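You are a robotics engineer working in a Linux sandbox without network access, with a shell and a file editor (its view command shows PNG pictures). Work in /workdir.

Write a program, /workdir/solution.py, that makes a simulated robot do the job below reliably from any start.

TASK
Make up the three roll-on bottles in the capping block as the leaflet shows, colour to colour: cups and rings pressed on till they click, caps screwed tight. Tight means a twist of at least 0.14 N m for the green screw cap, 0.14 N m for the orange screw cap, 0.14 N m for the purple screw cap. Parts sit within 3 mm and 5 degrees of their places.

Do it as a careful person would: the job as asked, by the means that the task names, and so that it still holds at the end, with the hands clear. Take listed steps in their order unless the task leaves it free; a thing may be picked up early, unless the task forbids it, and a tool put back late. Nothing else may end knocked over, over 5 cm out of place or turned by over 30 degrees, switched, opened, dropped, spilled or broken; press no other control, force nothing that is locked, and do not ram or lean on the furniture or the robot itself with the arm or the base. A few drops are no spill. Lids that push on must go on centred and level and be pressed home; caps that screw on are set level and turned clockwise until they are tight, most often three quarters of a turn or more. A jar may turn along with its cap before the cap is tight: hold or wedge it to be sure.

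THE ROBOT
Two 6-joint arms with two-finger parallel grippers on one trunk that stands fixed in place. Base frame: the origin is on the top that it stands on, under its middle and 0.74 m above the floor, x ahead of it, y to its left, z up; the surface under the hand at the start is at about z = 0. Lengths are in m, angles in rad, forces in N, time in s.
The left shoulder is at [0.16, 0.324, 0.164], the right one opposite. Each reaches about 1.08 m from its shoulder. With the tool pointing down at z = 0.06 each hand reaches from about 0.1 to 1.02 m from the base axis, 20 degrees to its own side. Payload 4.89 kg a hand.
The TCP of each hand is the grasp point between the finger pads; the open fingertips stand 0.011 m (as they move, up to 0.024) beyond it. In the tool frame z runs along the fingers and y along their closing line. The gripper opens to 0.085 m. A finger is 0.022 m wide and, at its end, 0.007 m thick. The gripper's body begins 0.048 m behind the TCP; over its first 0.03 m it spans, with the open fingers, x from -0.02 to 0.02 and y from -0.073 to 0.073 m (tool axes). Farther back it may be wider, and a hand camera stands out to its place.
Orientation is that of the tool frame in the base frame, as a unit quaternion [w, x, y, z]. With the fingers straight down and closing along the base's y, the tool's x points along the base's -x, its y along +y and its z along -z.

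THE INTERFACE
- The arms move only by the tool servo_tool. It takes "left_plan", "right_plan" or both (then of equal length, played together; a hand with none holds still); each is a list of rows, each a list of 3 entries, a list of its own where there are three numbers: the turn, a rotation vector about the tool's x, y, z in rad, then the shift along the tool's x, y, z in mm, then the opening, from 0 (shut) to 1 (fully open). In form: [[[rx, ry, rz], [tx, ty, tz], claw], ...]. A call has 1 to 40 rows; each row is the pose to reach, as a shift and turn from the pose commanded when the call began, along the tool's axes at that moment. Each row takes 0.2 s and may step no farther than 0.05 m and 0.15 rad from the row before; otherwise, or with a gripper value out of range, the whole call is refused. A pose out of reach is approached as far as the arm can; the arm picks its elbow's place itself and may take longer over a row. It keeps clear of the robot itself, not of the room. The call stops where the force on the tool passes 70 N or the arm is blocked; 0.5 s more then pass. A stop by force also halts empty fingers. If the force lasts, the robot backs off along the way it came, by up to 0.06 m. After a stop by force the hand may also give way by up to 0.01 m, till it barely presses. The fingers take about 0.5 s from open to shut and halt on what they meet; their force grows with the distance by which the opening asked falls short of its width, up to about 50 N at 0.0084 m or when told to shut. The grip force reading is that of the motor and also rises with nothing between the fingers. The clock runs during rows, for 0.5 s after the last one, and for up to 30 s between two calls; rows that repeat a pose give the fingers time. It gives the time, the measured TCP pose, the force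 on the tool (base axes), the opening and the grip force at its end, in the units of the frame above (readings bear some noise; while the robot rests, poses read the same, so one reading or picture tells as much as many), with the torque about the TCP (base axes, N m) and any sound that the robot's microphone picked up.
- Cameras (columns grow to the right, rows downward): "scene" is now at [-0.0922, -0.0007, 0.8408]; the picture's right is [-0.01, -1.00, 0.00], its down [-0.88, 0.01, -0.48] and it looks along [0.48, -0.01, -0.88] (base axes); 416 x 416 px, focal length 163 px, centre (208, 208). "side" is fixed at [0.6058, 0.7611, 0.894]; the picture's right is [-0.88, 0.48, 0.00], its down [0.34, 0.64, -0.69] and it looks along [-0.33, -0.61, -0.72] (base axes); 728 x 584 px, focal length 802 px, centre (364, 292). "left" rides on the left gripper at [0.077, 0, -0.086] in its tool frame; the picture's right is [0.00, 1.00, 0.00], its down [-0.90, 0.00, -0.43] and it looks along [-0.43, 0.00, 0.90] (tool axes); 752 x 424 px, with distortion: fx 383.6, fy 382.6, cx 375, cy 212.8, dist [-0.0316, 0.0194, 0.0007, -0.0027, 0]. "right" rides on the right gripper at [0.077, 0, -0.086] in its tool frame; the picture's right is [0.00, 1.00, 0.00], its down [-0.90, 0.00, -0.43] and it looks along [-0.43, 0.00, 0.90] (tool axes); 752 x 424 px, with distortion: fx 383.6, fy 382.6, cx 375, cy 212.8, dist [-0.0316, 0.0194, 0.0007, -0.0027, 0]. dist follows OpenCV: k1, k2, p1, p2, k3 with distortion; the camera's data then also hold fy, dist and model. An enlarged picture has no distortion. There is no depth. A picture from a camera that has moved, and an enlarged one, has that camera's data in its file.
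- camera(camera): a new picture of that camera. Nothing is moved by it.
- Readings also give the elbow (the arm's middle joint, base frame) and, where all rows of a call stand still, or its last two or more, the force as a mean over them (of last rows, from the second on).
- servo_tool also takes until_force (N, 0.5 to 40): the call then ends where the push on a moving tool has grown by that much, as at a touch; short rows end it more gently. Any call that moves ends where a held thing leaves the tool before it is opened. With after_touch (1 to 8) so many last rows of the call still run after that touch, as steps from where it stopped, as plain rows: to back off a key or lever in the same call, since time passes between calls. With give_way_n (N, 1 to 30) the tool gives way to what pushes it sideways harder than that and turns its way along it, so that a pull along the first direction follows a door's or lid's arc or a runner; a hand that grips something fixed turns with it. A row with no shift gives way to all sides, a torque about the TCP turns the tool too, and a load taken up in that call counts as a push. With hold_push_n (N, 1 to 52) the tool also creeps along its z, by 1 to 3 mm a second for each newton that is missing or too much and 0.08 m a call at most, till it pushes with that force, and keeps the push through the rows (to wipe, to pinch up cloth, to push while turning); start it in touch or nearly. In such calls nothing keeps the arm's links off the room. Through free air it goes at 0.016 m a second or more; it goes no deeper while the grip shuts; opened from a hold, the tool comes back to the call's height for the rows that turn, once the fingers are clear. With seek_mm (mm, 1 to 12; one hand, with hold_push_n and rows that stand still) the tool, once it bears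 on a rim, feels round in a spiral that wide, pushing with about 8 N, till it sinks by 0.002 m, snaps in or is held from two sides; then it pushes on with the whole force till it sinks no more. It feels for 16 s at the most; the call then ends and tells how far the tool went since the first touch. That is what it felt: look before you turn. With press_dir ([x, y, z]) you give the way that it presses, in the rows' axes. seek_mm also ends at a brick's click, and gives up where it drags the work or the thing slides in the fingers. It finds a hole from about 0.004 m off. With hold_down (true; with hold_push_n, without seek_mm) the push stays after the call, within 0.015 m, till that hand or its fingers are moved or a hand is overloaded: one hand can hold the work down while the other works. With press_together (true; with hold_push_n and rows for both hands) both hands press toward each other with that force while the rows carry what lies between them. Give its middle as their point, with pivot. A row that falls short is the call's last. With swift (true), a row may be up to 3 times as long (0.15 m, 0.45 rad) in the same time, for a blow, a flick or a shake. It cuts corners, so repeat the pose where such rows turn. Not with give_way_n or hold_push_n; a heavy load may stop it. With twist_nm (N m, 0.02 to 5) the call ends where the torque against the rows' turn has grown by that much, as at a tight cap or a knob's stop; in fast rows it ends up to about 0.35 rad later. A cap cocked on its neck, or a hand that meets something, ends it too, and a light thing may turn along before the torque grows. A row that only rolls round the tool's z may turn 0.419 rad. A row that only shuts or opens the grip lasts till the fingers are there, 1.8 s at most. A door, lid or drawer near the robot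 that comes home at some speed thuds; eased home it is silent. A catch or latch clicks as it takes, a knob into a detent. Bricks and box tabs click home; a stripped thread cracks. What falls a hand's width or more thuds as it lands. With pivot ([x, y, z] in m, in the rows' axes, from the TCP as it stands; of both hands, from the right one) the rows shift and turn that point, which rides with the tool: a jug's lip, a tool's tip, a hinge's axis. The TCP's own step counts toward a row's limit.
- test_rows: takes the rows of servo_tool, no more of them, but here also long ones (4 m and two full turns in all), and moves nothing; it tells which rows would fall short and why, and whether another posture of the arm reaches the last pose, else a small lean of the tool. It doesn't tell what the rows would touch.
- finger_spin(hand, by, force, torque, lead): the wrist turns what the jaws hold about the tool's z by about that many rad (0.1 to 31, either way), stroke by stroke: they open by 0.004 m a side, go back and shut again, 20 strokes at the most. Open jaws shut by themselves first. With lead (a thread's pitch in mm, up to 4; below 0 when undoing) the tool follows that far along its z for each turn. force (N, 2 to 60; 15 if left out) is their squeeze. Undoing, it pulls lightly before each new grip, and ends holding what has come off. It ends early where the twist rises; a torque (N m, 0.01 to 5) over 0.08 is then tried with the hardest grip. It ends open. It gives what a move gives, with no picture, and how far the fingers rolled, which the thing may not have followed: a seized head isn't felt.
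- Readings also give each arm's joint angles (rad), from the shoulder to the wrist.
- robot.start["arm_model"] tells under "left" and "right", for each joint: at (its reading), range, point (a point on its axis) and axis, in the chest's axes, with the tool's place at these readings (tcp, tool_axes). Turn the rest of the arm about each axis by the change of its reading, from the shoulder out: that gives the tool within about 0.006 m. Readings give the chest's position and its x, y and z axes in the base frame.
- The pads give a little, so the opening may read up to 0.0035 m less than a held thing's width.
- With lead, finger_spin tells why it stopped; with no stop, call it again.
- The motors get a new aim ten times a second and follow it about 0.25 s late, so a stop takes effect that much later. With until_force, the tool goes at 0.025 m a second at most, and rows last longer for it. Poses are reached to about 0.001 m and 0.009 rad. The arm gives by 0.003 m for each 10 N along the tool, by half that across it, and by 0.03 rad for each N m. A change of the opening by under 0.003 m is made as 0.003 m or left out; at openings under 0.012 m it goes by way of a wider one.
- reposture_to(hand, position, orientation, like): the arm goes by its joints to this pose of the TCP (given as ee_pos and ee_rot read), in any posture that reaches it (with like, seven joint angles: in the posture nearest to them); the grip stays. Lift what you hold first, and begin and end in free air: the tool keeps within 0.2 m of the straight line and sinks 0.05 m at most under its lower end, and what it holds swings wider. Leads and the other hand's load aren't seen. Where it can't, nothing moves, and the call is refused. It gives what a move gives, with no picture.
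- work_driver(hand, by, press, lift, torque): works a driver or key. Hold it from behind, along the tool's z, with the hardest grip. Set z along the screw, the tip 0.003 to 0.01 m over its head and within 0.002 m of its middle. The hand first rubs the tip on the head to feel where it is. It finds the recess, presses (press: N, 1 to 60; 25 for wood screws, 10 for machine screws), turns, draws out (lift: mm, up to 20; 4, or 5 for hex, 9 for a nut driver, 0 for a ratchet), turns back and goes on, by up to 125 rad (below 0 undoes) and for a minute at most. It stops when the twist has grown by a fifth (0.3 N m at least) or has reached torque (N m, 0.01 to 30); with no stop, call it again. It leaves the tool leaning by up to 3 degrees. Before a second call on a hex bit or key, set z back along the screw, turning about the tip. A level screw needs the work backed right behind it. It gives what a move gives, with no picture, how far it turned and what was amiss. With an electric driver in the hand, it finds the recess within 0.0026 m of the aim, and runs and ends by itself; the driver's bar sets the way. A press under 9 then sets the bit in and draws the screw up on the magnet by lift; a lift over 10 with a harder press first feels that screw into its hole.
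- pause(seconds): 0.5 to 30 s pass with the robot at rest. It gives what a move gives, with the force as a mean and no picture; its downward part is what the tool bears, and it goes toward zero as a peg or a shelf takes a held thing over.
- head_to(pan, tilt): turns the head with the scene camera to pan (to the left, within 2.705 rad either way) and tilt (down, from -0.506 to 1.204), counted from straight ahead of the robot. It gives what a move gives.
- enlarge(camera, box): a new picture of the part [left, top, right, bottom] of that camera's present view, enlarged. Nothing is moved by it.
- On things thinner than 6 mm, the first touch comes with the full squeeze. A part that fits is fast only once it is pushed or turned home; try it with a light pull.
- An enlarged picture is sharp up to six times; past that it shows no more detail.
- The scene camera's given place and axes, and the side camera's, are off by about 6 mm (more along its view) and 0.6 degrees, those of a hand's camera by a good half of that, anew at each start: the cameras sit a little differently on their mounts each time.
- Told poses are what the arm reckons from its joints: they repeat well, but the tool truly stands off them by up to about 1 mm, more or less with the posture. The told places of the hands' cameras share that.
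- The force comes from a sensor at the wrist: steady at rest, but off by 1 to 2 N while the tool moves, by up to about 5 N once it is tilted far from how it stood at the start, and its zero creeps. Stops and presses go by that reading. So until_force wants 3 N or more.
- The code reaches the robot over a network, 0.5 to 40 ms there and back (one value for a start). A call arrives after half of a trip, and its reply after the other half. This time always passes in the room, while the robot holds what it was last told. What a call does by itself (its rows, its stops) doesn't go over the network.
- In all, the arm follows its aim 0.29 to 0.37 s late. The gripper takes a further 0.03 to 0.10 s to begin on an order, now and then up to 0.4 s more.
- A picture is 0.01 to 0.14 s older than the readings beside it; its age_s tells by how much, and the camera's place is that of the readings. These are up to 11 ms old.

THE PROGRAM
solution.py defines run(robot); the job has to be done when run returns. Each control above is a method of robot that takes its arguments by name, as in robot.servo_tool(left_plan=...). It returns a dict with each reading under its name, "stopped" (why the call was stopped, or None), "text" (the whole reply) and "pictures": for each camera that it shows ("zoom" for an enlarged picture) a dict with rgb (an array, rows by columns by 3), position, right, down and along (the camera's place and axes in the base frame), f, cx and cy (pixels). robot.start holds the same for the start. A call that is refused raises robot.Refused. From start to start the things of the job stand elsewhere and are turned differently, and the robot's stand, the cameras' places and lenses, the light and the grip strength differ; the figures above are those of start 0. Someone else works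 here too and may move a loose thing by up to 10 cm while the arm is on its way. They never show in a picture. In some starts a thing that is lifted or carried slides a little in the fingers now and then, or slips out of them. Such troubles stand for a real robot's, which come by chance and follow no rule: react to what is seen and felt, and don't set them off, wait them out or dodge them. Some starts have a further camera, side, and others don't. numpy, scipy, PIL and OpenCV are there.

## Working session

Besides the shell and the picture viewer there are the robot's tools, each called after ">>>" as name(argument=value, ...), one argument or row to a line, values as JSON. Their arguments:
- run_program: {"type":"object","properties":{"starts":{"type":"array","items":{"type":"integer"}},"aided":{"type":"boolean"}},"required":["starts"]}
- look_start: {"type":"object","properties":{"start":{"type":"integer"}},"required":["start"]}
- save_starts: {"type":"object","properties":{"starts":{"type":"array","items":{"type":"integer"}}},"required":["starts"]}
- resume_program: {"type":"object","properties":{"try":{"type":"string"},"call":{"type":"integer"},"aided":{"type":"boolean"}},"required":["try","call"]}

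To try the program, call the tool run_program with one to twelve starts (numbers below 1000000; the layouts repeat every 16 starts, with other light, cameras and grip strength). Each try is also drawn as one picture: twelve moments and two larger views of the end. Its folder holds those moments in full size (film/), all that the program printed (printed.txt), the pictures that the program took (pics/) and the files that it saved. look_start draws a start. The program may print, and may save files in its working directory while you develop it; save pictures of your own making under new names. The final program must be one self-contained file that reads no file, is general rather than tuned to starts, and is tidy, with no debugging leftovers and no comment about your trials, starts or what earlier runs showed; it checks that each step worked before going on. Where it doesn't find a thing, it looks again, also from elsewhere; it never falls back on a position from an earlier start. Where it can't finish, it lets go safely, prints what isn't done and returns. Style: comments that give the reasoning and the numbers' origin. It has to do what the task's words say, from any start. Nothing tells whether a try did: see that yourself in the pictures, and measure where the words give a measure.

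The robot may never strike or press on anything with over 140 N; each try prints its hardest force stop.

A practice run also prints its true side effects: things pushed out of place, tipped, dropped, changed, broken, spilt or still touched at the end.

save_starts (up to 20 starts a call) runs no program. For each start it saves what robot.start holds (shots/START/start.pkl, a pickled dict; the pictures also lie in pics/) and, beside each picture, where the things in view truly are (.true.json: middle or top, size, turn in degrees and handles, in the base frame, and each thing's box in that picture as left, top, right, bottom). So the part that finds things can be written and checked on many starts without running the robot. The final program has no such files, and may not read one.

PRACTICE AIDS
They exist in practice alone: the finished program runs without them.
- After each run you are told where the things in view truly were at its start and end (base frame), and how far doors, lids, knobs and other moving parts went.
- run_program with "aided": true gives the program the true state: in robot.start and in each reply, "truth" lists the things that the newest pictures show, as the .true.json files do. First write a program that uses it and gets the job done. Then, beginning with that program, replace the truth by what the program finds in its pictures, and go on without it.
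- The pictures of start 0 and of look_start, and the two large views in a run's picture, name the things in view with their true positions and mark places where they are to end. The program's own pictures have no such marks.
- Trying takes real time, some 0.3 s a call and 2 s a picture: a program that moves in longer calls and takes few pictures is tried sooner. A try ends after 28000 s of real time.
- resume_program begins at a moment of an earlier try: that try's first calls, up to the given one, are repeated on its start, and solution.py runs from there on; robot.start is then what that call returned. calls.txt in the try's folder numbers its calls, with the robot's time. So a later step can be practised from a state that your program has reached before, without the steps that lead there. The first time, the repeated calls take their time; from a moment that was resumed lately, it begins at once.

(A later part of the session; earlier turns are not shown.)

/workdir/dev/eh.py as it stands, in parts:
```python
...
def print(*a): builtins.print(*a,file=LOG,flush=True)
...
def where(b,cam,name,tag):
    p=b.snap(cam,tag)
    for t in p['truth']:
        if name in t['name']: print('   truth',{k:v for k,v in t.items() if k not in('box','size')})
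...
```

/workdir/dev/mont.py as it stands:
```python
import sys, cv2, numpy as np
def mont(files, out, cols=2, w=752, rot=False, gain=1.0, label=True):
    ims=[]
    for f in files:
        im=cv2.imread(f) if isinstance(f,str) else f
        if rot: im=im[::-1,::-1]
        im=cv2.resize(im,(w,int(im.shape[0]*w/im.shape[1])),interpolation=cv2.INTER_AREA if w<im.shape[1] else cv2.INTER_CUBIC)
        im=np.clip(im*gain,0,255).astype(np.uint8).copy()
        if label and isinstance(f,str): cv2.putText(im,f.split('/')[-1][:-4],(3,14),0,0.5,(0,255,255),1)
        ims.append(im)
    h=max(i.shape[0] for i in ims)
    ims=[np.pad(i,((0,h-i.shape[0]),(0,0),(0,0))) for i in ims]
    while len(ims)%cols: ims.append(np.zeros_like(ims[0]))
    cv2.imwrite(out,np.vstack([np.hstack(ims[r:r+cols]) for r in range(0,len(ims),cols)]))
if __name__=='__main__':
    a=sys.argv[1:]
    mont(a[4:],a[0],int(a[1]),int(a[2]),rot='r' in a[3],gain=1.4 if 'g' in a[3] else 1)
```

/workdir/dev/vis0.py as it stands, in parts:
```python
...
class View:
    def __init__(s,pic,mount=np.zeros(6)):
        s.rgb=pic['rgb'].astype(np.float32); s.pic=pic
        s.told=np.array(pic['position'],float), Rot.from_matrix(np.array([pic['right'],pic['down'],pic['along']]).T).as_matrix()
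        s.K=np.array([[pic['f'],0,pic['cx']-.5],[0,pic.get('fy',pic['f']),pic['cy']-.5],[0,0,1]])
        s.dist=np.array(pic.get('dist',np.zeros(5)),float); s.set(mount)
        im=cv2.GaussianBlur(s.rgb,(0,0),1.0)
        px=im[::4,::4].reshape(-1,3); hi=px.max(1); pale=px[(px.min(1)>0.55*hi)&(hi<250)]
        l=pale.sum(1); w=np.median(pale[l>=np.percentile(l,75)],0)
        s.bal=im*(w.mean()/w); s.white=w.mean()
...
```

View /workdir/view/a.png

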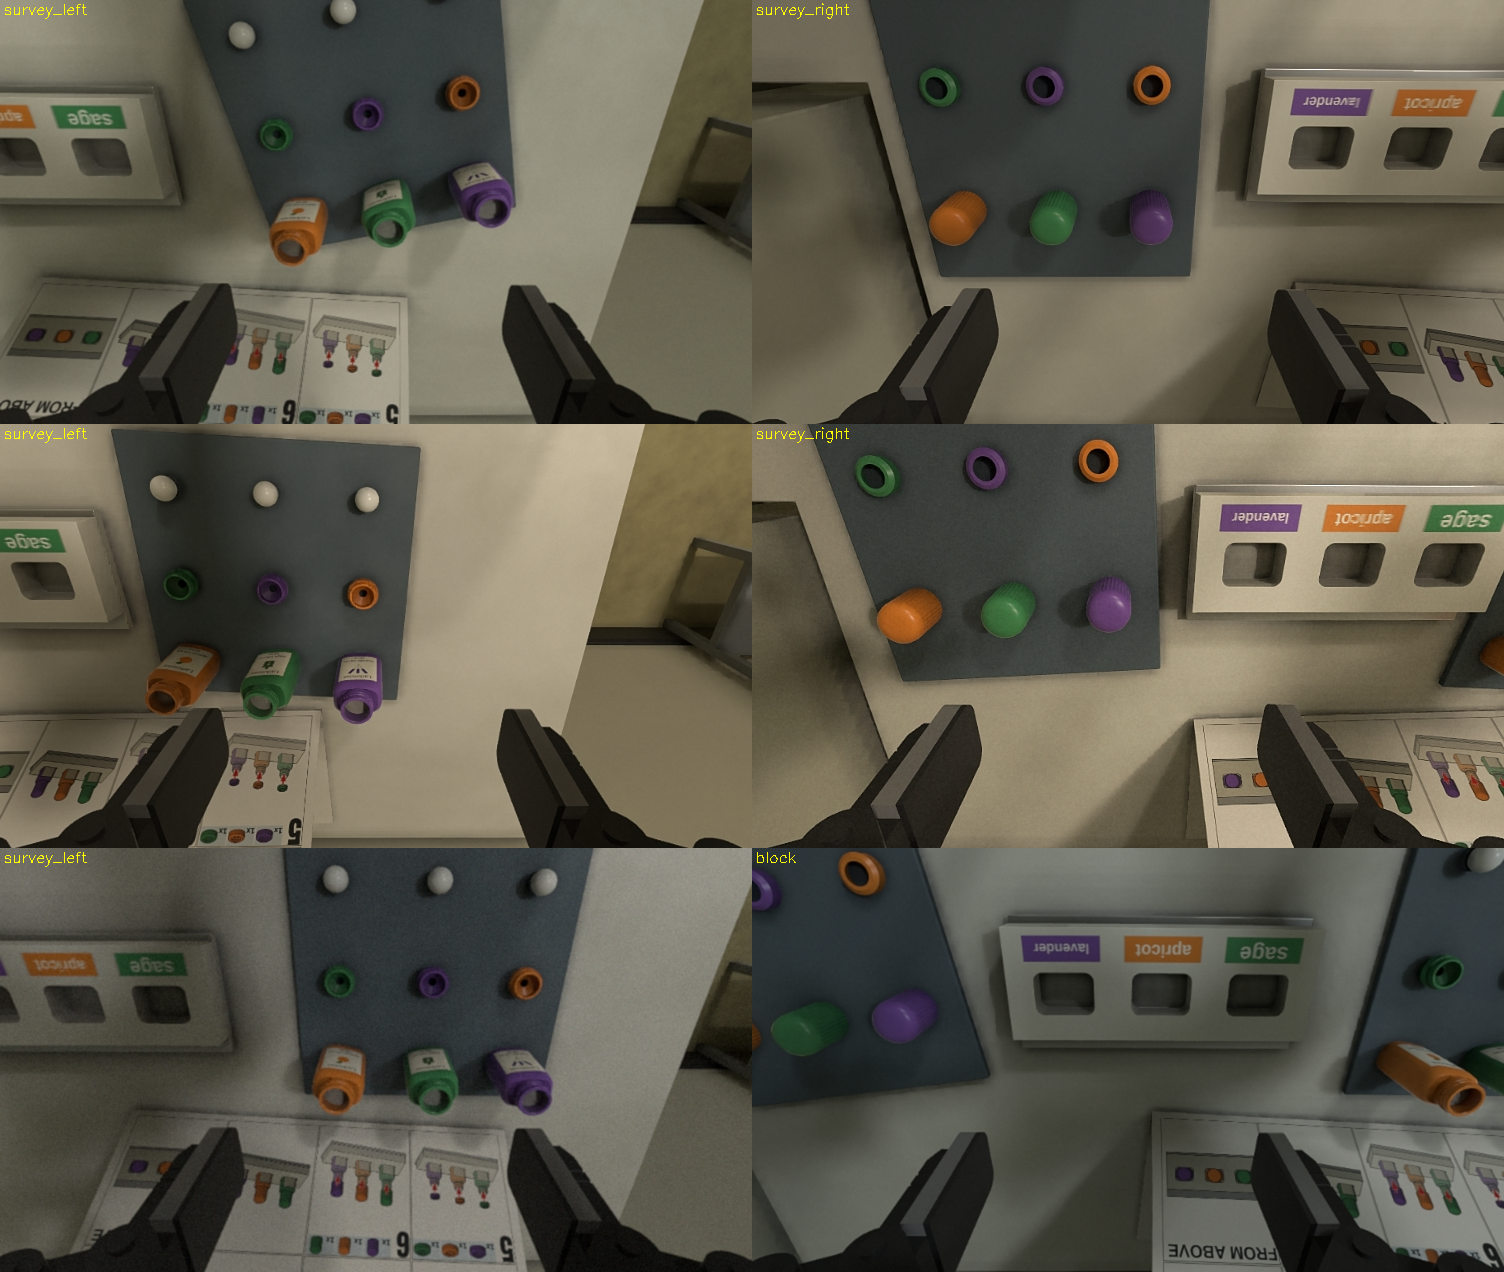

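```bash
cd /workdir; cp dev/p1_vision.py dev/p1_old.py; cat > dev/p1_vision.py <<'E'
"""Makes up three roll-on bottles in the capping block: bottles, cups, balls, rings, caps.

Everything is found with the two hand cameras, by fitting the parts' known shapes to the
edges in their pictures.  Lengths are in metres unless a name or comment says millimetres.
"""
from collections import namedtuple
from itertools import product

import cv2
import numpy as np
from scipy.ndimage import gaussian_filter1d
from scipy.optimize import least_squares
from scipy.spatial.transform import Rotation

MM = 1e-3
DEG = np.pi / 180
UP = np.array([0.0, 0.0, 1.0])
DOWN = np.diag([-1.0, 1.0, -1.0])   # tool axes with the fingers down, closing along the base's y
COLOURS = ("green", "orange", "purple")
MAT = 8 * MM                        # the top of the parts' mats; the bench is at z = 0


# ---------------------------------------------------------------- geometry

def turn(vector):
    return Rotation.from_rotvec(vector).as_matrix()


def rotvec(matrix):
    return Rotation.from_matrix(matrix).as_rotvec()


def yaw(angle):
    return turn([0.0, 0.0, angle])


def pitch(angle):
    return turn([0.0, angle, 0.0])


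def unit(vectors):
    return vectors / (np.linalg.norm(vectors, axis=-1, keepdims=True) + 1e-12)


def flat(vector):
    """The length of a vector seen from above."""
    return float(np.hypot(vector[0], vector[1]))


def wrapped(angle):
    return (angle + np.pi) % (2 * np.pi) - np.pi


def lean_of(axis):
    """The smallest turn, as a rotation vector, that takes the vertical into this axis."""
    return unit(np.cross(UP, axis)) * np.arccos(np.clip(axis[2], -1, 1))


class Pose(namedtuple("Pose", "p R")):
    """A frame: its origin and its axes (columns) in the frame that it is given in."""

    def out(self, points):
        return points @ self.R.T + self.p

    def into(self, points):
        return (points - self.p) @ self.R

    def __matmul__(self, other):
        return Pose(self.out(other.p), self.R @ other.R)

    def inverse(self):
        return Pose(-self.p @ self.R, self.R.T)

    def shifted(self, by):
        return Pose(self.p + by, self.R)

    def along(self, by):
        return self.shifted(by * self.R[:, 2])

    def tilt(self):
        return float(np.arccos(np.clip(self.R[2, 2], -1, 1)))

    def heading(self):
        return float(np.arctan2(self.R[1, 0], self.R[0, 0]))


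def standing(x, y, z, heading=0.0):
    return Pose(np.array([x, y, z], float), yaw(heading))


def slack(x=0.0, y=0.0, z=0.0, about_x=0.0, about_y=0.0, about_z=0.0):
    """How far a thing may be from where it is thought to be, given in mm and degrees."""
    return np.array([x * MM, y * MM, z * MM, about_x * DEG, about_y * DEG, about_z * DEG])


def rectangle(half_x, half_y, corner=0.0):
    """Points and tangents round a rectangle with rounded corners, in the plane z = 0."""
    points, tangents = [], []
    for u, s in product(np.linspace(-0.85, 0.85, 12), (-1, 1)):
        points += [[s * half_x, u * (half_y - corner), 0], [u * (half_x - corner), s * half_y, 0]]
        tangents += [[0, s, 0], [-s, 0, 0]]
    for a in (np.arange(16) + 0.5) * np.pi / 8 if corner else ():
        c, s = np.cos(a), np.sin(a)
        points.append([np.sign(c) * (half_x - corner) + corner * c, np.sign(s) * (half_y - corner) + corner * s, 0])
        tangents.append([-s, c, 0])
    return np.array(points), np.array(tangents, float)


# ---------------------------------------------------------------- the things' shapes

class Shape:
    """A section swept round the z axis; the origin is the middle of the part's foot.

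    The section is a list of (radius, height) in mm, counter-clockwise.  A third entry of 1 makes
    that ring the bottle's flattened oval: a superellipse, with the radius along y.
    """
    GRID = 10                       # cells per mm of the picture of the section that answers `contains`
    FLATTEN, POWER = 33 / 46, 3.23  # the oval's depth over its width, and its exponent

    def __init__(self, section):
        rows = np.array([tuple(row) + (0.0,) * (3 - len(row)) for row in section], float)
        self.height = rows[:, 1].max() * MM
        outer = rows[:rows[:, 1].argmax() + 1]
        self.ovals = outer[:, 1] * MM, outer[:, 2]
        self._mesh(rows * [MM, MM, 1])
        self.radius = np.hypot(*self.corners[:, :2].T).max()
        cells = np.zeros((int(rows[:, 1].max() + 3) * self.GRID, int(rows[:, 0].max() + 3) * self.GRID), np.uint8)
        cv2.fillPoly(cells, [np.round((rows[:, :2] + [0, 1]) * self.GRID).astype(np.int32)], 1)
        # Shrunk by 0.2 mm, so that a line of sight that grazes a face doesn't count as hidden.
        self.cells = cv2.erode(cells, np.ones((5, 5), np.uint8)) > 0

    def _radius(self, x, y, oval):
        power = 2 + oval * (self.POWER - 2)
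        return (np.abs(x / (1 + oval * (self.FLATTEN - 1))) ** power + np.abs(y) ** power) ** (1 / power)

    def _mesh(self, rows):
        angles = np.arange(64) * np.pi / 32
        x, y = np.cos(angles), np.sin(angles)
        reach = rows[:, :1] / self._radius(x, y, rows[:, 2:])
        v = np.dstack([reach * x, reach * y, np.broadcast_to(rows[:, 1:2], reach.shape)])
        beside, above = np.roll(v, -1, 1), np.roll(v, -1, 0)
        across = np.roll(beside, -1, 0)
        self.faces = np.stack([v, beside, across, above], 2)
        self.areas = np.cross(across - v, above - beside) / 2
        self.normals = unit(self.areas)
        self.corners = v.reshape(-1, 3)
        # Two faces that meet at more than 33 degrees are lit differently enough to show an edge.
        self.creases = (self.normals * np.roll(self.normals, 1, 0)).sum(2) < np.cos(33 * DEG)

    def contains(self, points):
        radius = self._radius(points[..., 0], points[..., 1], np.interp(points[..., 2], *self.ovals))
        i = np.clip(np.round((points[..., 2] / MM + 1) * self.GRID), 0, self.cells.shape[0] - 1)
        j = np.clip(np.round(radius / MM * self.GRID), 0, self.cells.shape[1] - 1)
        return self.cells[i.astype(int), j.astype(int)]

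    def lines(self, eye):
        """Points and tangents of the outlines and creases that face an eye in the part's frame."""
        front = (self.normals * (eye - self.faces.mean(2))).sum(2) > 0
        v, beside, above = self.faces[:, :, 0], self.faces[:, :, 1], self.faces[:, :, 3]
        below = np.roll(front, 1, 0)
        ring = ((front != below) | (self.creases & front)) & (np.linalg.norm(beside - v, axis=2) > 0.1 * MM)
        points, tangents = [(v + beside)[ring] / 2], [(beside - v)[ring]]
        side = (front != np.roll(front, 1, 1)) & self.normals.any(2)
        for a, b in zip(v[side], above[side]):
            count = int(round(np.linalg.norm(b - a) / (1.5 * MM)))
            points.append(a + np.outer((np.arange(count) + 0.5) / max(count, 1), b - a))
            tangents.append(np.tile(b - a, (count, 1)))
        return np.vstack(points), unit(np.vstack(tangents))

    def patches(self, eye):
        """Points spread over the faces that face an eye, and the area that each stands for."""
        faces, areas = self.faces[:, ::4], self.areas[:, ::4]
        low, high = faces[:, :, :2].mean(2), faces[:, :, 2:].mean(2)
        points = np.vstack([(low + u * (high - low)).reshape(-1, 3) for u in (0.17, 0.5, 0.83)])
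        shown = (np.tile(areas.reshape(-1, 3), (3, 1)) * unit(eye - points)).sum(1)
        return points[shown > 0], shown[shown > 0]

    def coloured(self, points):
        return np.ones(len(points), bool)


class Bottle(Shape):
    """Has a white label round its -x side, and looks white inside."""
    HALF, LOW, HIGH = 17.6, 10.2, 54.4      # the label's half width and its edges' heights, mm

    def _wrap(self, points):
        y = points[:, 1]
        x = -23.1 * self.FLATTEN * (1 - np.abs(y / 23.1) ** self.POWER) ** (1 / self.POWER)
        return np.c_[x, y, points[:, 0] + (self.LOW + self.HIGH) / 2] * MM

    def lines(self, eye):
        points, tangents = super().lines(eye)
        edge, along = rectangle((self.HIGH - self.LOW) / 2, self.HALF)
        label = self._wrap(edge)
        return np.vstack([points, label]), np.vstack([tangents, unit(self._wrap(edge + 0.1 * along) - label)])

    def coloured(self, points):
        x, y, z = points.T / MM
        label = (x < 0) & (np.abs(y) < self.HALF) & (z > self.LOW) & (z < self.HIGH)
        return ~label & ~((np.hypot(x, y) < 11) & (z > 60))


# Sections measured on enlarged side views and close-ups of the parts.
SHAPES = {
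    "bottle": Bottle([(0, 0, 1), (21, 0, 1), (22.2, 1.5, 1), (23, 4, 1), (23, 30, 1), (23, 56, 1), (22, 62.5, 1),
                      (20, 66, 1), (14.15, 66.2), (14.15, 69.5), (14.7, 71), (14.7, 76), (14.15, 77.5), (14.15, 80),
                      (11.45, 80), (11.45, 68.5), (0, 68.5)]),
    "cup": Shape([(8, 0), (10.3, 0), (11, 1), (11, 9), (14.35, 9), (14.35, 14.5), (12.4, 14.5), (12.4, 19.3),
                  (11.8, 19.9), (10.4, 19.9), (10.4, 14.35), (3.85, 9.8), (3.85, 9), (8, 9)]),
    "ball": Shape([(10 * np.sin(a), 10 - 10 * np.cos(a)) for a in np.linspace(0, np.pi, 21)]),
    "ring": Shape([(12.9, 0), (14.65, 0), (14.65, 8.6), (11.5, 11.1), (8.8, 11.1), (12.9, 5.5)]),
    "cap": Shape([(15.3, 0), (18.15, 0), (18.15, 35.2), (17.3, 38.7), (15.9, 40.4), (14.1, 41.7), (7, 43.6), (0, 44),
                  (0, 42), (15.3, 36)]),
}


class Block:
    """The capping block.  Its origin is on the bench under the middle pocket; x points away from the labels."""
    HALF = np.array([0.058, 0.124])
    PITCH, FLOOR = 78 * MM, 14 * MM         # from pocket to pocket; the height of a pocket's floor
    LABEL = -36 * MM                        # the labels' x; they measure 20 by 60 mm
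    radius, height = 0.137, 36 * MM

    def contains(self, points):
        return (np.abs(points[..., :2]) < self.HALF).all(-1) & (points[..., 2] < self.height - 0.5 * MM)

    def label(self, slot):
        return np.array([self.LABEL, slot * self.PITCH, self.height])

    def lines(self, eye):
        label, pocket = rectangle(9.85 * MM, 29.7 * MM), rectangle(17.5 * MM, 24 * MM, 7.4 * MM)
        points = [np.vstack([label[0] + self.label(slot), pocket[0] + self.label(slot) * [0, 1, 1]])
                  for slot in (-1, 0, 1)]
        return np.vstack(points), np.vstack([label[1], pocket[1]] * 3)


BLOCK = Block()


def tip_depth(opening):
    """How far the fingertips stand beyond the TCP: they swing on links 57 mm long."""
    return -0.0325 + np.sqrt(0.05715 ** 2 - (0.5 * opening - 0.0056) ** 2)


class Fingers:
    """The pads and their links, in the tool's frame, as something that hides what lies behind it."""
    radius, height = 0.09, 0.0

    def __init__(self, opening):
        self.half, self.tip = opening / 2, tip_depth(opening)

    def contains(self, points):
        x, y, back = np.abs(points[..., 0]), np.abs(points[..., 1]) - self.half, self.tip - points[..., 2]
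        pad = (x < 0.012) & (y > -0.0006) & (y < 0.0085) & (back > -0.001)
        link = (x < 0.012) & (y > 0) & (y < 0.015) & (back > 0.005)
        knuckle = (x < 0.021) & (y > -0.001) & (y < 0.045) & (back > 0.033)
        return pad | link | knuckle


def hidden(points, eye, solids):
    """Which points an eye can't see for the solids, a list of (shape, pose)."""
    result = np.zeros(len(points), bool)
    ways = unit(eye - points)
    for shape, pose in solids:
        middle, reach = pose.out(UP * shape.height / 2), np.hypot(shape.radius, shape.height / 2)
        along = ((middle - points) * ways).sum(1)
        near = ~result & (np.linalg.norm(points + along[:, None] * ways - middle, axis=1) < reach)
        if near.any():
            steps = np.clip(along[near, None] + np.linspace(-reach, reach, 90), 0.3 * MM, None)
            result[near] = shape.contains(pose.into(points[near, None] + steps[..., None] * ways[near, None])).any(1)
    return result


# ---------------------------------------------------------------- pictures

def sample(image, pixels):
    grid = pixels.astype(np.float32).reshape(len(pixels), -1, 2)
    values = cv2.remap(image, grid[..., 0], grid[..., 1], cv2.INTER_LINEAR, borderMode=cv2.BORDER_REPLICATE)
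    return values.reshape(pixels.shape[:-1] + image.shape[2:])


def white_of(rgb):
    """The colour of the light: that of the brightest pale things in view (bench, block, labels)."""
    pixels = cv2.blur(rgb.astype(np.float32), (3, 3))[::4, ::4].reshape(-1, 3)
    pale = pixels[(pixels.min(1) > 0.55 * pixels.max(1)) & (pixels.max(1) < 250)]
    white = np.median(pale[pale.sum(1) >= np.percentile(pale.sum(1), 80)], 0)
    return white / white.mean()


class View:
    """A picture with its camera.  `mount` is how far the camera truly sits from its told place."""

    def __init__(self, picture, mount, white, fingers):
        self.rgb = picture["rgb"].astype(np.float32)
        self.size = np.array(self.rgb.shape[1::-1])
        axes = np.array([picture["right"], picture["down"], picture["along"]]).T
        self.told = Pose(np.array(picture["position"], float), turn(rotvec(axes)))
        self.f = np.array([picture["f"], picture.get("fy", picture["f"])])
        self.centre = np.array([picture["cx"], picture["cy"]]) - 0.5    # told from the first pixel's corner
        self.dist = np.array(picture.get("dist", np.zeros(5)), float)
        self.remount(mount)
        self.fingers = fingers
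        self.balanced = cv2.GaussianBlur(self.rgb, (0, 0), 1.0) / white.astype(np.float32)
        self.tints = {}

    def remount(self, mount):
        self.camera = self.told @ Pose(mount[:3], turn(mount[3:6]))
        self.eye = self.camera.p

    def project(self, points):
        q = self.camera.into(points)
        x, y = (np.clip(q[..., k] / np.maximum(q[..., 2], MM), -3, 3) for k in (0, 1))
        k1, k2, p1, p2, k3 = self.dist
        r2 = x * x + y * y
        grow = 1 + np.minimum(r2, 2) * (k1 + np.minimum(r2, 2) * (k2 + np.minimum(r2, 2) * k3))
        bent = [x * grow + 2 * p1 * x * y + p2 * (r2 + 2 * x * x), y * grow + p1 * (r2 + 2 * y * y) + 2 * p2 * x * y]
        return np.stack(bent, -1) * self.f + self.centre

    def on_level(self, pixels, z):
        """Where the pixels' lines of sight meet the level z."""
        plain = cv2.undistortPoints(((pixels - self.centre) / self.f).reshape(-1, 1, 2), np.eye(3), self.dist)[:, 0]
        rays = np.c_[plain, np.ones(len(plain))] @ self.camera.R.T
        places = self.eye + rays * (z - self.eye[2]) / np.minimum(rays[:, 2:], -0.05)
        return places.reshape(pixels.shape[:-1] + (3,))

    def within(self, pixels, margin=4):
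        return ((pixels > margin) & (pixels < self.size - 1 - margin)).all(-1)

    def sees(self, points, solids):
        return self.within(self.project(points)) & ~hidden(points, self.eye, [self.fingers, *solids])

    def scale(self, points):
        """Pixels per metre at these points."""
        return self.f[0] / self.camera.into(points)[..., 2]

    def tint(self, colour):
        """About 1 on plastic of that colour, lit or shaded, and 0 on everything otherwise coloured."""
        if colour not in self.tints:
            r, g, b = np.moveaxis(self.balanced, -1, 0)
            top = self.balanced.max(-1) + 6     # the 6 keeps the grain of black things from counting as colour
            if colour == "white":
                raw = np.minimum(1.2 - 4 * (top - 6 - self.balanced.min(-1)) / top, 2 * top / np.percentile(top, 95))
            elif colour == "green":
                raw = (g - np.maximum(r, b)) / top / 0.4
            elif colour == "purple":
                raw = np.minimum(b - g, 3 * (r - g)) / top / 0.5
            else:
                raw = np.minimum(r - b, 2 * (r - g)) / top / 0.8
            self.tints[colour] = np.clip((raw - 0.2) / 0.5, 0, 1).astype(np.float32)
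        return self.tints[colour]

    def slopes(self, blur):
        """The products of the picture's slopes (xx, xy, yy), summed over the colours."""
        soft = cv2.GaussianBlur(self.rgb, (0, 0), blur)
        x, y = (cv2.Sobel(soft, -1, *order, scale=blur / 8) for order in ((1, 0), (0, 1)))
        return np.dstack([(x * x).sum(2), (x * y).sum(2), (y * y).sum(2)])

    def normals(self, points, tangents):
        pixels = self.project(points)
        along = unit(self.project(points + 0.1 * MM * tangents) - pixels)
        return pixels, along, np.c_[along[:, 1], -along[:, 0]]

    def edges(self, points, tangents, reach):
        """For each point of a line: the best edge within `reach` pixels, the line's normal and a weight."""
        pixels, along, normal = self.normals(points, tangents)
        steps = np.arange(-int(2 * reach) - 7, int(2 * reach) + 8) / 2
        strip = pixels[:, None] + steps[:, None] * normal[:, None]
        profile = np.mean([sample(self.rgb, strip + k * along[:, None]) for k in np.arange(-2, 3)], 0)
        slope = 2 * np.linalg.norm(gaussian_filter1d(profile, 1.8, axis=1, order=1), axis=2)[:, 5:-5]
        steps = steps[6:-6]
        middle = slope[:, 1:-1]
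        score = middle * (middle >= slope[:, :-2]) * (middle > slope[:, 2:]) * np.exp(-0.5 * (steps / reach) ** 2)
        rows, best = np.arange(len(score)), score.argmax(1)
        a, b, c = (slope[rows, best + k] for k in range(3))
        found = (score.max(1) > 0) & self.within(pixels)
        offset = np.where(found, steps[best] + 0.25 * (a - c) / np.minimum(a - 2 * b + c, -1e-6), 0)
        # Grain makes slopes of up to 2 levels a pixel; from 6 on an edge is certain.
        return pixels + offset[:, None] * normal, normal, found * np.clip((b - 2) / 4, 0, 1)

    def lines(self, solids, others):
        """Points and tangents of the solids' lines that are in view, in the base frame."""
        each = [(pose, *shape.lines(pose.into(self.eye))) for shape, pose in solids]
        points = np.vstack([pose.out(points) for pose, points, _ in each])
        tangents = np.vstack([tangents @ pose.R.T for pose, _, tangents in each])
        seen = self.sees(points, [*solids, *others])
        return points[seen], tangents[seen]

    def cover(self, shape, pose, colour, others=()):
        """The share of a part that is in view, and the share of that which has the colour it should have."""
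        points, areas = shape.patches(pose.into(self.eye))
        outer = ~hidden(pose.out(points), self.eye, [(shape, pose)])
        seen = outer & self.sees(pose.out(points), others)
        if not seen.any():
            return 0.0, 0.0
        tinted = sample(self.tint(colour), self.project(pose.out(points[seen]))) > 0.4
        right = tinted == shape.coloured(points[seen])
        return areas[seen].sum() / areas[outer].sum(), np.average(right, weights=areas[seen])


# ---------------------------------------------------------------- fitting shapes to pictures

Fit = namedtuple("Fit", "pose agree")


def motion(solids, axes, change):
    """A shift along, and turn about, the given axes through the first solid's middle."""
    shape, pose = solids[0]
    pivot, R = pose.out(UP * shape.height / 2), turn(axes @ change[3:])
    return Pose(pivot + axes @ change[:3] - R @ pivot, R)


def carried(solids, by):
    return [(shape, by @ pose) for shape, pose in solids]


def fit(view, solids, doubt, others=(), axes=np.eye(3), start=np.zeros(6), reach=1.2 * MM):
    """Lays the lines of solids that are fixed to each other on the picture's edges.

    `doubt` is their slack along `axes`.  Gives the first one's pose and the share of the lines that
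    have an edge within a pixel.
    """
    doubt = np.maximum(doubt, 1e-7)
    x, agree = start / doubt, 0.0
    first = max(reach * view.scale(solids[0][1].p), 2.5)
    for pixels in (*np.geomspace(first, 2.0, 3), 1.5):
        now = motion(solids, axes, x * doubt)
        points, tangents = view.lines(carried(solids, now), others)
        if len(points) < 12:
            return Fit(now @ solids[0][1], 0.0)
        edge, normal, weight = view.edges(points, tangents, pixels)
        points = now.into(points)

        def misses(x):
            return ((view.project(motion(solids, axes, x * doubt).out(points)) - edge) * normal).sum(1)

        miss = misses(x)
        jacobian = np.stack([(misses(x + 0.01 * e) - miss) / 0.01 for e in np.eye(6)], 1)
        step = np.zeros(6)
        for width in np.geomspace(pixels, pixels / 3, 5):
            # Neighbouring points err together, so all of them count as some 25 of 0.3 pixels each.
            w = weight / (1 + ((miss + jacobian @ step) / width) ** 2) ** 2 * 25 / len(points) / 0.3 ** 2
            step = -np.linalg.solve(jacobian.T @ (w[:, None] * jacobian) + np.eye(6), jacobian.T @ (w * miss) + x)
        x = x + step
        agree = float(np.mean(weight * (np.abs(miss + jacobian @ step) < 1.0)))
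    return Fit(motion(solids, axes, x * doubt) @ solids[0][1], agree)


def find(view, solids, doubt, others=(), axes=np.eye(3)):
    """As `fit`, but first tries a grid of poses out to twice the slack, as a part has many like edges."""
    step = slack(1.2, 1.2, 1.2, 6, 6, 6)
    grid = [np.arange(-n, n + 1) for n in (2 * doubt / step).astype(int)]
    shifts = np.array(list(product(*grid[:3])))
    slopes = view.slopes(max(1.0, 0.4 * MM * view.scale(solids[0][1].p)))
    cells, scores = [], []
    for turns in product(*grid[3:]):
        points, tangents = view.lines(carried(solids, motion(solids, axes, np.r_[0, 0, 0, turns] * step)), others)
        if len(points) >= 12:
            some = slice(None, None, 1 + len(points) // 150)
            x, y = view.normals(points[some], tangents[some])[2].T
            at = sample(slopes, view.project(points[some] + (shifts * step[:3] @ axes.T)[:, None]))
            # Near 1 on an edge that runs along the line, whatever its contrast above the grain's.
            across = at[..., 0] * x * x + 2 * at[..., 1] * x * y + at[..., 2] * y * y
            scores.append((across / (at[..., 0] + at[..., 2] + 16)).mean(1))
            cells.append(np.c_[shifts, np.tile(turns, (len(shifts), 1))])
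    best = fit(view, solids, doubt, others, axes)
    if cells:
        cells, scores = np.vstack(cells), np.concatenate(scores)
        for _ in range(3):
            cell = cells[scores.argmax()]
            scores[np.abs(cells - cell).max(1) <= 1] = 0
            other = fit(view, solids, doubt, others, axes, cell * step)
            best = other if other.agree > best.agree + 0.02 else best
    return best


# ---------------------------------------------------------------- finding things anew

class Thing(namedtuple("Thing", "kind colour pose score")):
    """A part that has been seen."""

    @property
    def solid(self):
        return SHAPES[self.kind], self.pose

    @property
    def middle(self):
        return self.pose.out(UP * SHAPES[self.kind].height / 2)


def blobs(view, colour):
    """The convex outlines of the patches of a colour."""
    mask = cv2.morphologyEx((view.tint(colour) > 0.45).astype(np.uint8), cv2.MORPH_CLOSE, np.ones((5, 5), np.uint8))
    contours = cv2.findContours(mask, cv2.RETR_EXTERNAL, cv2.CHAIN_APPROX_SIMPLE)[0]
    return [hull(contour[:, 0]) for contour in contours if cv2.contourArea(contour) > 120]


def hull(pixels):
    return cv2.convexHull(pixels.astype(np.float32))[:, 0]


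def centre_of(outline):
    moments = cv2.moments(outline)
    return np.array([moments["m10"], moments["m01"]]) / max(moments["m00"], 1e-6)


def lay_on(view, outline, shape, R):
    """How well a shape, turned by R and resting at about the mats' height, can cover an outline, and its pose."""
    corners = shape.corners[::2] @ R.T
    middle = R @ UP * shape.height / 2
    level = MAT / 2 + middle[2] - corners[:, 2].min()
    goal = view.on_level(centre_of(outline), level)
    place = goal - middle
    place += goal - view.on_level(centre_of(hull(view.project(corners + place))), level)
    mine = hull(view.project(corners + place))
    common = cv2.intersectConvexConvex(mine, outline)[0]
    return common / (cv2.contourArea(mine) + cv2.contourArea(outline) - common), Pose(place, R)


def rests(kind):
    """The ways in which a part can rest."""
    return [yaw(a * DEG) for a in range(0, 360, 15)] if kind == "bottle" else [np.eye(3)]


def identify(view, outline, colour, others):
    """The part that a patch of colour is, or None."""
    guesses = []
    for kind in ("bottle", "cup", "ring", "cap"):
        for R in rests(kind):
            overlap, pose = lay_on(view, outline, SHAPES[kind], R)
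            if overlap > 0.7:
                guesses.append(Thing(kind, colour, pose, overlap * view.cover(SHAPES[kind], pose, colour, others)[1]))
    things = []
    for guess in sorted(guesses, key=lambda thing: -thing.score)[:4]:
        pose, agree = fit(view, [guess.solid], slack(3, 3, 4, about_z=10), others, reach=2.5 * MM)
        things.append(guess._replace(pose=pose, score=guess.score * agree))
    return max(things, key=lambda thing: thing.score, default=None)


def spot_balls(view, others):
    """Balls, which may be as pale as the bench: each edge votes for the centres that it could lie round."""
    slopes = view.slopes(1.2)
    strength = slopes[..., 0] + slopes[..., 2]
    rows, columns = np.nonzero(strength > 9)
    xx, xy, yy = slopes[rows, columns].T
    angle = np.arctan2(2 * xy, xx - yy) / 2
    pixels, normal = np.c_[columns, rows].astype(float), np.c_[np.cos(angle), np.sin(angle)]
    level = MAT + 0.011
    # Away from the picture's middle a ball is drawn out along the radius.
    stretch = np.sqrt(1 + (((pixels - view.centre) / view.f * normal).sum(1)) ** 2)
    radius = 0.01 * view.scale(view.on_level(pixels, level)) * stretch
    votes = np.zeros(strength.shape, np.float32)
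    for sign in (-1, 1):
        at = np.round(pixels + sign * radius[:, None] * normal).astype(int)
        inside = view.within(at)
        np.add.at(votes, (at[inside, 1], at[inside, 0]), 1 / np.maximum(radius[inside], 6))
    votes = cv2.GaussianBlur(votes, (0, 0), 2.5) * cv2.blur(view.tint("white"), (15, 15))
    balls = []
    for _ in range(8):
        peak = cv2.minMaxLoc(votes)[3]
        cv2.circle(votes, peak, 15, 0, -1)
        guess = Pose(view.on_level(np.array(peak, float), level) - 0.01 * UP, np.eye(3))
        pose, agree = fit(view, [(SHAPES["ball"], guess)], slack(3, 3, 4), others, reach=2.5 * MM)
        seen, right = view.cover(SHAPES["ball"], pose, "white", others)
        if seen > 0.8:
            balls.append(Thing("ball", "white", pose, agree * right))
    return balls


def spot_labels(view):
    """The middles of the block's labels by their colours: flat patches of about 60 by 20 mm at its top."""
    labels = {}
    for colour in COLOURS:
        for outline in blobs(view, colour):
            patch = (view.on_level(outline, BLOCK.height)[:, :2] / MM).astype(np.float32)
            middle, sides, _ = cv2.minAreaRect(patch)
            square = cv2.contourArea(patch) > 0.88 * sides[0] * sides[1]
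            if square and abs(max(sides) - 60) < 6 and abs(min(sides) - 20) < 4:
                labels[colour] = np.r_[np.array(middle) * MM, BLOCK.height]
    return labels


def block_from(labels, slots):
    """The block's pose from two or more labels whose slots (-1, 0, 1 along its y) are known, or None."""
    ordered = sorted(labels, key=slots.get)
    if len(ordered) < 2:
        return None
    along = labels[ordered[-1]] - labels[ordered[0]]
    R = yaw(np.arctan2(-along[0], along[1]))
    places = np.array([labels[colour] - R @ BLOCK.label(slots[colour]) for colour in ordered])
    return Pose(places.mean(0), R) if np.ptp(places, axis=0).max() < 8 * MM else None


def calibrate(views, block, slots, others):
    """The camera's true mount and the block's pose, from views of the block at several heights and turns.

    Gives also the worst view's agreement, which is poor if the block was moved between them.
    """
    doubt = slack(4, 4, 4, 0.4, 0.4, 0.4)   # the makers' figures for a hand camera's mount
    x = np.r_[np.zeros(6), block.p[:2], block.heading()]

    def posed(x):
        for view in views:
            view.remount(x)
        return standing(x[6], x[7], 0.0, x[8])

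    def solve(misses, x, width):
        return least_squares(lambda x: np.concatenate([*misses(posed(x)), width * x[:6] / doubt]), x,
                             x_scale=MM, loss="cauchy", f_scale=width).x

    posed(x)
    marks = [(view, BLOCK.label(slots[colour]), view.project(label))
             for view in views for colour, label in spot_labels(view).items()]
    x = solve(lambda pose: [view.project(pose.out(point)) - pixel for view, point, pixel in marks], x, 3.0)
    for reach in (6, 4, 2, 2):
        pose, found = posed(x), []
        for view in views:
            points, tangents = view.lines([(BLOCK, pose)], others)
            if len(points) < 12:
                return x[:6], pose, 0.0
            found.append((view, pose.into(points), *view.edges(points, tangents, reach)))

        def misses(pose):
            return [((view.project(pose.out(points)) - edge) * normal).sum(1) * (weight > 0.3)
                    for view, points, edge, normal, weight in found]

        x = solve(misses, x, 0.3)
    agree = min(np.mean((np.abs(miss) < 1.5) * seen[-1]) for miss, seen in zip(misses(posed(x)), found))
    return x[:6], posed(x), agree
E
cat > dev/dv.py <<'E'
import os; os.environ['OPENBLAS_NUM_THREADS']='1'
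import pickle,sys,time,glob,json; sys.path.insert(0,'/workdir/dev')
from p1_vision import *
import p1_vision as PV
from mont import mont
np.set_printoptions(suppress=True,precision=2,linewidth=200)
def mnt(*a): return np.r_[np.array(a[:3])*MM,np.array(a[3:])*DEG]
M={(0,'left'):mnt(-0.79,0.28,-1.51,-0.1,0.19,0.28),(0,'right'):mnt(-2.2,-0.59,3.19,0,0.1,0.2),(3,'left'):mnt(-0.36,-1.05,0.52,-0.09,-0.13,-0.27),(3,'right'):mnt(0.54,-2.94,-2.36,-0.1,0.31,-0.31),(6,'left'):mnt(0.78,0.32,1.78,0.16,-0.39,-0.29),(6,'right'):mnt(-1.58,-0.34,7.37,-0.18,0.36,0.54)}
def load(f,hand,m=np.zeros(6),white=None,opening=0.085):
    p=pickle.load(open(f'/workdir/runs/{f}.pkl','rb'))
    v=View(p,m,white_of(p['rgb']) if white is None else white,(Fingers(opening),Pose(*p['pose'][hand]))); v.pic=p; return v
def overlay(v,solids,others=(),size=480,gain=1.6,A=None):
    if A is None: A=v.project(v.lines(solids,others)[0])
    if len(A)==0: A=v.project(solids[0][1].out(np.array([[0,0,0],[.02,.02,.02]])))
    c=(A.min(0)+A.max(0))/2; h=max((A.max(0)-A.min(0)).max()*0.65,20); s=size/2/h
    im=cv2.warpAffine(np.clip((v.rgb/255)**0.75*255*gain/1.3,0,255).astype(np.uint8),np.array([[s,0,size/2-s*c[0]],[0,s,size/2-s*c[1]]]),(size,size),flags=cv2.INTER_CUBIC)[...,::-1].copy()
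    for u in (A-c)*s+size/2: cv2.circle(im,tuple(np.round(u*8).astype(int)),8,(0,255,255),-1,shift=3)
    return im
def truth(s):
    T={}
    for f in glob.glob(f'/workdir/shots/{s%16}/pics/*true.json'):
        d=json.load(open(f))
        for t in (d if isinstance(d,list) else d.get('things',d)): T[t['name']+str(t['centre'])]=t
    return list(T.values())
E
cat > dev/t8.py <<'E'
from dv import *
slots=dict(green=1,orange=0,purple=-1)
for s in (0,3,6):
  for h in ('left','right'):
    V=[load(f'005_start{s}/cal_{h}_{i}',h) for i in (0,1,2,3)]
    t=time.time(); L=spot_labels(V[0]); b=block_from(L,slots); m,b,a=calibrate(V,b,slots,[])
    print(s,h,[len(spot_labels(v)) for v in V],m[:3]/MM,m[3:]/DEG,b.p/MM,round(b.heading()/DEG,2),round(a,2),(m-M[s,h])[:3]/MM,round(time.time()-t,2))
for f,s in [(f'005_start{s}',s) for s in (0,3,6)]+[(f'006_start{s}',s) for s in (1,3,10)]:
  T=truth(s)
  for h in ('left','right'):
    v=load(f'{f}/survey_{h}',h,M.get((s,h),np.zeros(6))); t=time.time()
    th=[identify(v,o,c,[]) for c in COLOURS for o in blobs(v,c)]; th=[x for x in th if x]; t1=time.time()
    th+=spot_balls(v,[x.solid for x in th if x.score>.3]); print(f,h,round(t1-t,1),round(time.time()-t1,1))
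    for x in th:
        n=min(T,key=lambda t:np.linalg.norm(np.array(t['centre'])-x.middle)); d=(x.middle-n['centre'])/MM
        if flat(d)<15 or x.score>0.15: print('   ',x.kind,x.colour,round(x.score,2),n['name'] if flat(d)<15 else 'FALSE',np.round(d,1),round(x.pose.heading()/DEG-n['yaw']-90) if x.kind=='bottle' else '')
E
cd dev; python3 t8.py
```

```text
0 left [3, 3, 2, 2] [11.95  0.97 -1.32] [-0.16 -3.92  9.01] [344.67 -53.19   0.  ] -9.56 0.99 [12.74  0.69  0.19] 1.44
0 right [3, 3, 2, 2] [-2.25 -0.78  3.71] [-0.03  0.1   0.3 ] [345.15 -49.44   0.  ] 0.09 1.0 [-0.05 -0.19  0.52] 0.9
3 left [3, 3, 3, 2] [ 0.65 -1.1  -0.01] [-0.11 -0.44  0.28] [346.01  -0.68   0.  ] -0.56 1.0 [ 1.01 -0.05 -0.53] 0.62
3 right [3, 3, 3, 2] [ 1.06 -3.04 -2.33] [-0.12  0.15 -0.05] [344.98   0.12   0.  ] -0.28 1.0 [ 0.52 -0.1   0.03] 0.9
6 left [3, 3, 2, 2] [-0.74  0.33  1.9 ] [ 0.15  0.09 -1.19] [345.72 -49.69   0.  ] 1.03 0.99 [-1.52  0.01  0.12] 0.9
6 right [3, 3, 2, 2] [-2.13 -0.34  7.43] [-0.17  0.56  0.01] [344.75 -50.     0.  ] 0.54 1.0 [-0.55  0.    0.06] 0.7
005_start0 left 2.1 0.4
    bottle green 0.31 green roll-on bottle [ 4.3 -0.7 -4.8] 13
    cup green 0.63 green ball cup [ 1. -1. -3.] 
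    bottle orange 0.62 orange roll-on bottle [ 0.5 -0.5 -0.8] 0
    cup orange 0.67 orange ball cup [ 1.  -0.  -2.1] 
    bottle purple 0.16 purple roll-on bottle [10.1  0.4 -2.6] -13
    cup purple 0.75 purple ball cup [ 0.8 -0.7 -3.9] 
    ball white 1.0 roller ball [-0.1  0.1 -1.5] 
    ball white 1.0 roller ball [0.4 0.2 0. ] 
    ball white 0.43 FALSE [ 44.9   1.6 -28.6] 
    ball white 0.49 purple roll-on bottle [ -2.   -5.  -27.6] 
    ball white 0.63 FALSE [158.6 -24.4 -26.6] 
    ball white 0.59 purple roll-on bottle [ -5.2  12.1 -27.4] 
005_start0 right 0.9 0.3
    cap green 0.83 green screw cap [-0.8  0.7  1.9] 
    ring green 0.78 green snap ring [ 0.3 -1.1 -3.6] 
    cap orange 0.96 orange screw cap [0.9 0.7 0.6] 
    cup orange 0.22 FALSE [  9.2 203.8  -0.8] 
    ring orange 0.7 orange snap ring [-0.   0.4 -2.3] 
    cap purple 0.88 purple screw cap [-0.2  1.   0.7] 
    ring purple 0.82 purple snap ring [ 0.2 -0.2 -3.2] 
    ball white 0.4 FALSE [ 38.  115.4   4. ] 
    ball white 0.32 FALSE [  3.  -38.  -10.6] 
005_start3 left 2.1 0.4
    bottle green 0.29 green roll-on bottle [ 4.9  2.  -3.7] -1
    cup green 0.7 green ball cup [ 1.1 -0.6 -3.7] 
    bottle orange 0.7 orange roll-on bottle [ 0.4  0.7 -1.2] 0
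    cup orange 0.61 orange ball cup [ 0.7  0.9 -3.3] 
    bottle purple 0.59 purple roll-on bottle [ 1.1  1.2 -2.6] 0
    cup purple 0.72 purple ball cup [ 1.5  0.3 -3.7] 
    ball white 1.0 roller ball [ 0.3  0.4 -0.2] 
    ball white 1.0 roller ball [0.7 0.3 1.5] 
    ball white 1.0 roller ball [0.1 0.5 0.1] 
    ball white 0.64 FALSE [ 41.7   3.7 -33.6] 
    ball white 0.59 FALSE [  92.    95.  -113.5] 
    ball white 0.63 FALSE [149.9 -12.  -30.3] 
    ball white 0.65 FALSE [134.8  15.8 -28.6] 
    ball white 0.57 FALSE [ -32.6   79.1 -115.3] 
005_start3 right 0.7 0.4
    cap green 0.8 green screw cap [-0.5  0.7  0.7] 
    ring green 0.8 green snap ring [ 0.8 -0.6 -4.1] 
    cap orange 0.96 orange screw cap [0.6 0.4 0. ] 
    ring orange 0.7 orange snap ring [-0.1  1.  -2. ] 
    cap purple 0.8 purple screw cap [-0.4  0.7  1.1] 
    ring purple 0.83 purple snap ring [-0.2  0.4 -2.7] 
    ball white 0.39 FALSE [ 31.3 -47.9  -9.6] 
    ball white 0.35 FALSE [-60.2  65.8  -9.2] 
    ball white 0.3 FALSE [  5.8 -40.9  -9.4] 
    ball white 0.36 FALSE [-24.6 138.6 -11.6] 
005_start6 left 2.3 0.4
    bottle green 0.3 green roll-on bottle [ 6.  -0.5 -5.4] 0
    cup green 0.66 green ball cup [ 0.6 -0.1 -1.9] 
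    bottle orange 0.65 orange roll-on bottle [ 0.7  0.3 -1.7] 0
    cup orange 0.67 orange ball cup [ 0.8  0.6 -2.2] 
    bottle purple 0.31 purple roll-on bottle [ 5.3  0.3 -2.6] 0
    cup purple 0.76 purple ball cup [ 1.  -0.  -3.4] 
    ball white 1.0 roller ball [ 0.3  0.2 -0.8] 
    ball white 1.0 roller ball [0.3 0.  0.9] 
    ball white 0.56 FALSE [ 40.  -12.7 -31.6] 
    ball white 0.67 FALSE [168.3 -51.7 -30.3] 
005_start6 right 1.2 0.4
    cap green 0.85 green screw cap [ 1.2 -0.2 -0.8] 
    ring green 0.75 green snap ring [ 1.4 -0.5 -3.8] 
    cap orange 0.96 orange screw cap [ 1.9 -0.7 -1.7] 
    cup orange 0.2 FALSE [-30.9   9.6  -5.6] 
    ring orange 0.75 orange snap ring [ 0.6  0.4 -2.3] 
    cap purple 0.81 purple screw cap [ 1.1 -0.1  0.6] 
    ring purple 0.8 purple snap ring [ 1.2  0.1 -4.2] 
    ball white 0.41 FALSE [ -3.  -80.1   0.9] 
    ball white 0.4 FALSE [ 25.2 -52.5  -8.8] 
006_start1 left 2.6 0.5
    bottle green 0.32 green roll-on bottle [ 6.7 -1.6 -5.6] -177
    cup green 0.68 green ball cup [ 3.3 -3.2 -3.1] 
    bottle orange 0.68 orange roll-on bottle [ 3.6 -2.9 -1.5] 0
    cup orange 0.65 orange ball cup [ 3.6 -0.  -2.8] 
    bottle purple 0.17 purple roll-on bottle [10.8  3.3 -3.4] 3
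    cup purple 0.65 purple ball cup [ 3.6 -2.3 -3.6] 
    ball white 1.0 roller ball [ 1.2 -1.7  1.1] 
    ball white 0.7 FALSE [ 101.6  198.7 -112.6] 
    ball white 0.64 FALSE [  94.8   62.7 -114.5] 
    ball white 0.65 FALSE [ 35.5  16.5 -35. ] 
    ball white 0.72 FALSE [174.4  72.2 -29.3] 
006_start1 right 1.0 0.2
    cap green 0.95 green screw cap [2.6 3.1 2.9] 
    ring green 0.74 green snap ring [ 2.4  1.2 -2.8] 
    cap orange 0.95 orange screw cap [2.6 2.7 1.8] 
    ring orange 0.84 orange snap ring [2.5 3.7 0.9] 
    cap purple 0.93 purple screw cap [1.9 3.3 5.3] 
    ring purple 0.8 purple snap ring [ 2.5  2.6 -1.1] 
    ball white 0.4 FALSE [ 44.2 135.5   3.5] 
    ball white 0.31 FALSE [10.  73.1  6.2] 
006_start3 left 1.9 0.4
    bottle green 0.2 green roll-on bottle [ 9.   1.  -0.2] -2
    cup green 0.64 green ball cup [ 1.2 -1.1 -4.7] 
    bottle orange 0.56 orange roll-on bottle [ 0.1  0.1 -0.8] -1
    cup orange 0.55 orange ball cup [ 0.7  0.6 -4.2] 
    bottle purple 0.58 purple roll-on bottle [ 0.8  0.8 -2.8] 0
    cup purple 0.6 purple ball cup [ 1.6 -0.2 -4.6] 
    ball white 1.0 roller ball [ 0.  -0.1 -0.2] 
    ball white 1.0 roller ball [ 0.4 -0.3  0.9] 
    ball white 0.56 FALSE [  80.8  106.7 -113.8] 
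    ball white 1.0 roller ball [-0.2 -0.5  1.1] 
    ball white 0.74 FALSE [260.5  36.5 -26.6] 
    ball white 0.47 FALSE [ 40.2   8.2 -33.5] 
    ball white 0.39 green roll-on bottle [ -2.9  -8.2 -29.3] 
006_start3 right 0.7 0.3
    cap green 0.85 green screw cap [-0.3  0.6  0.6] 
    ring green 0.73 green snap ring [ 0.7 -1.  -3.7] 
    cap orange 0.97 orange screw cap [ 1.1 -0.1 -0.9] 
    ring orange 0.86 orange snap ring [-0.1  0.7 -1.6] 
    cap purple 0.82 purple screw cap [ 0.2  1.1 -0.5] 
    ring purple 0.87 purple snap ring [-0.3 -0.  -2.9] 
    ball white 0.4 FALSE [-58.5  66.9  -8.2] 
    ball white 0.35 FALSE [-63.3  90.6 -12.3] 
    ball white 0.46 FALSE [ 33.5 -46.9 -13. ] 
    ball white 0.43 FALSE [ 22.2  90.6 -11.4] 
    ball white 0.4 FALSE [-25.2 219.1 -11.9] 
006_start10 left 2.1 0.4
    bottle green 0.67 green roll-on bottle [ 2.9 -4.4 -1.6] -1
    cup green 0.56 green ball cup [ 0.7 -5.7 -3.1] 
    bottle orange 0.68 orange roll-on bottle [-0.4 -3.4  1.4] 0
    cup orange 0.68 orange ball cup [ 1.9 -2.1 -1.8] 
    bottle purple 0.71 purple roll-on bottle [-0.  -3.1  2.5] -1
    cup purple 0.64 purple ball cup [ 1.6 -3.3 -2.4] 
    ball white 1.0 roller ball [-0.7 -2.7  0.7] 
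    ball white 1.0 roller ball [ 0.4 -2.   0.6] 
    ball white 1.0 roller ball [-0.9 -2.   2.9] 
    ball white 0.58 FALSE [  76.4  161.3 -110.7] 
    ball white 0.7 FALSE [129.1  -8.1 -31.1] 
006_start10 right 0.8 0.3
    cap green 0.96 green screw cap [-2.6 -2.9  4.4] 
    ring green 0.76 green snap ring [-2.9 -5.4  0.1] 
    cap orange 0.93 orange screw cap [-2.4 -3.7  3. ] 
    ring orange 0.82 orange snap ring [-3.  -2.   2.7] 
    cap purple 0.96 purple screw cap [-3.1 -1.5  5.9] 
    ring purple 0.78 purple snap ring [-2.9 -3.9  1.3] 
    ball white 0.5 FALSE [ -14.7 -194.5   -0.6] 
    ball white 0.37 FALSE [16.9 52.2 -9.8] 
    ball white 0.0 orange snap ring [-2.9 -2.7  5. ] 
    ball white 0.38 FALSE [-42.1 111.   -9.9] 
```

```bash
cd /workdir/dev; cat > t9.py <<'E'
from dv import *
ims=[]
for f,s in (('005_start0',0),('006_start3',3),('006_start1',1)):
    v=load(f'{f}/survey_left','left',M.get((s,'left'),np.zeros(6)))
    m=np.dstack([v.tint('purple')+0*v.tint('green'),v.tint('green'),v.tint('orange')])*255
    a=v.rgb[...,::-1].astype(np.uint8).copy()
    for c in COLOURS:
        for o in blobs(v,c): cv2.polylines(a,[np.round(o).astype(np.int32)],True,(0,255,255),1)
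    ims+=[cv2.resize(x[80:330,200:620],None,fx=1.8,fy=1.8) for x in (a,m.astype(np.uint8))]
mont(ims,'../view/a.png',2,756)
E
python3 t9.py
```

```text
(no output)
```

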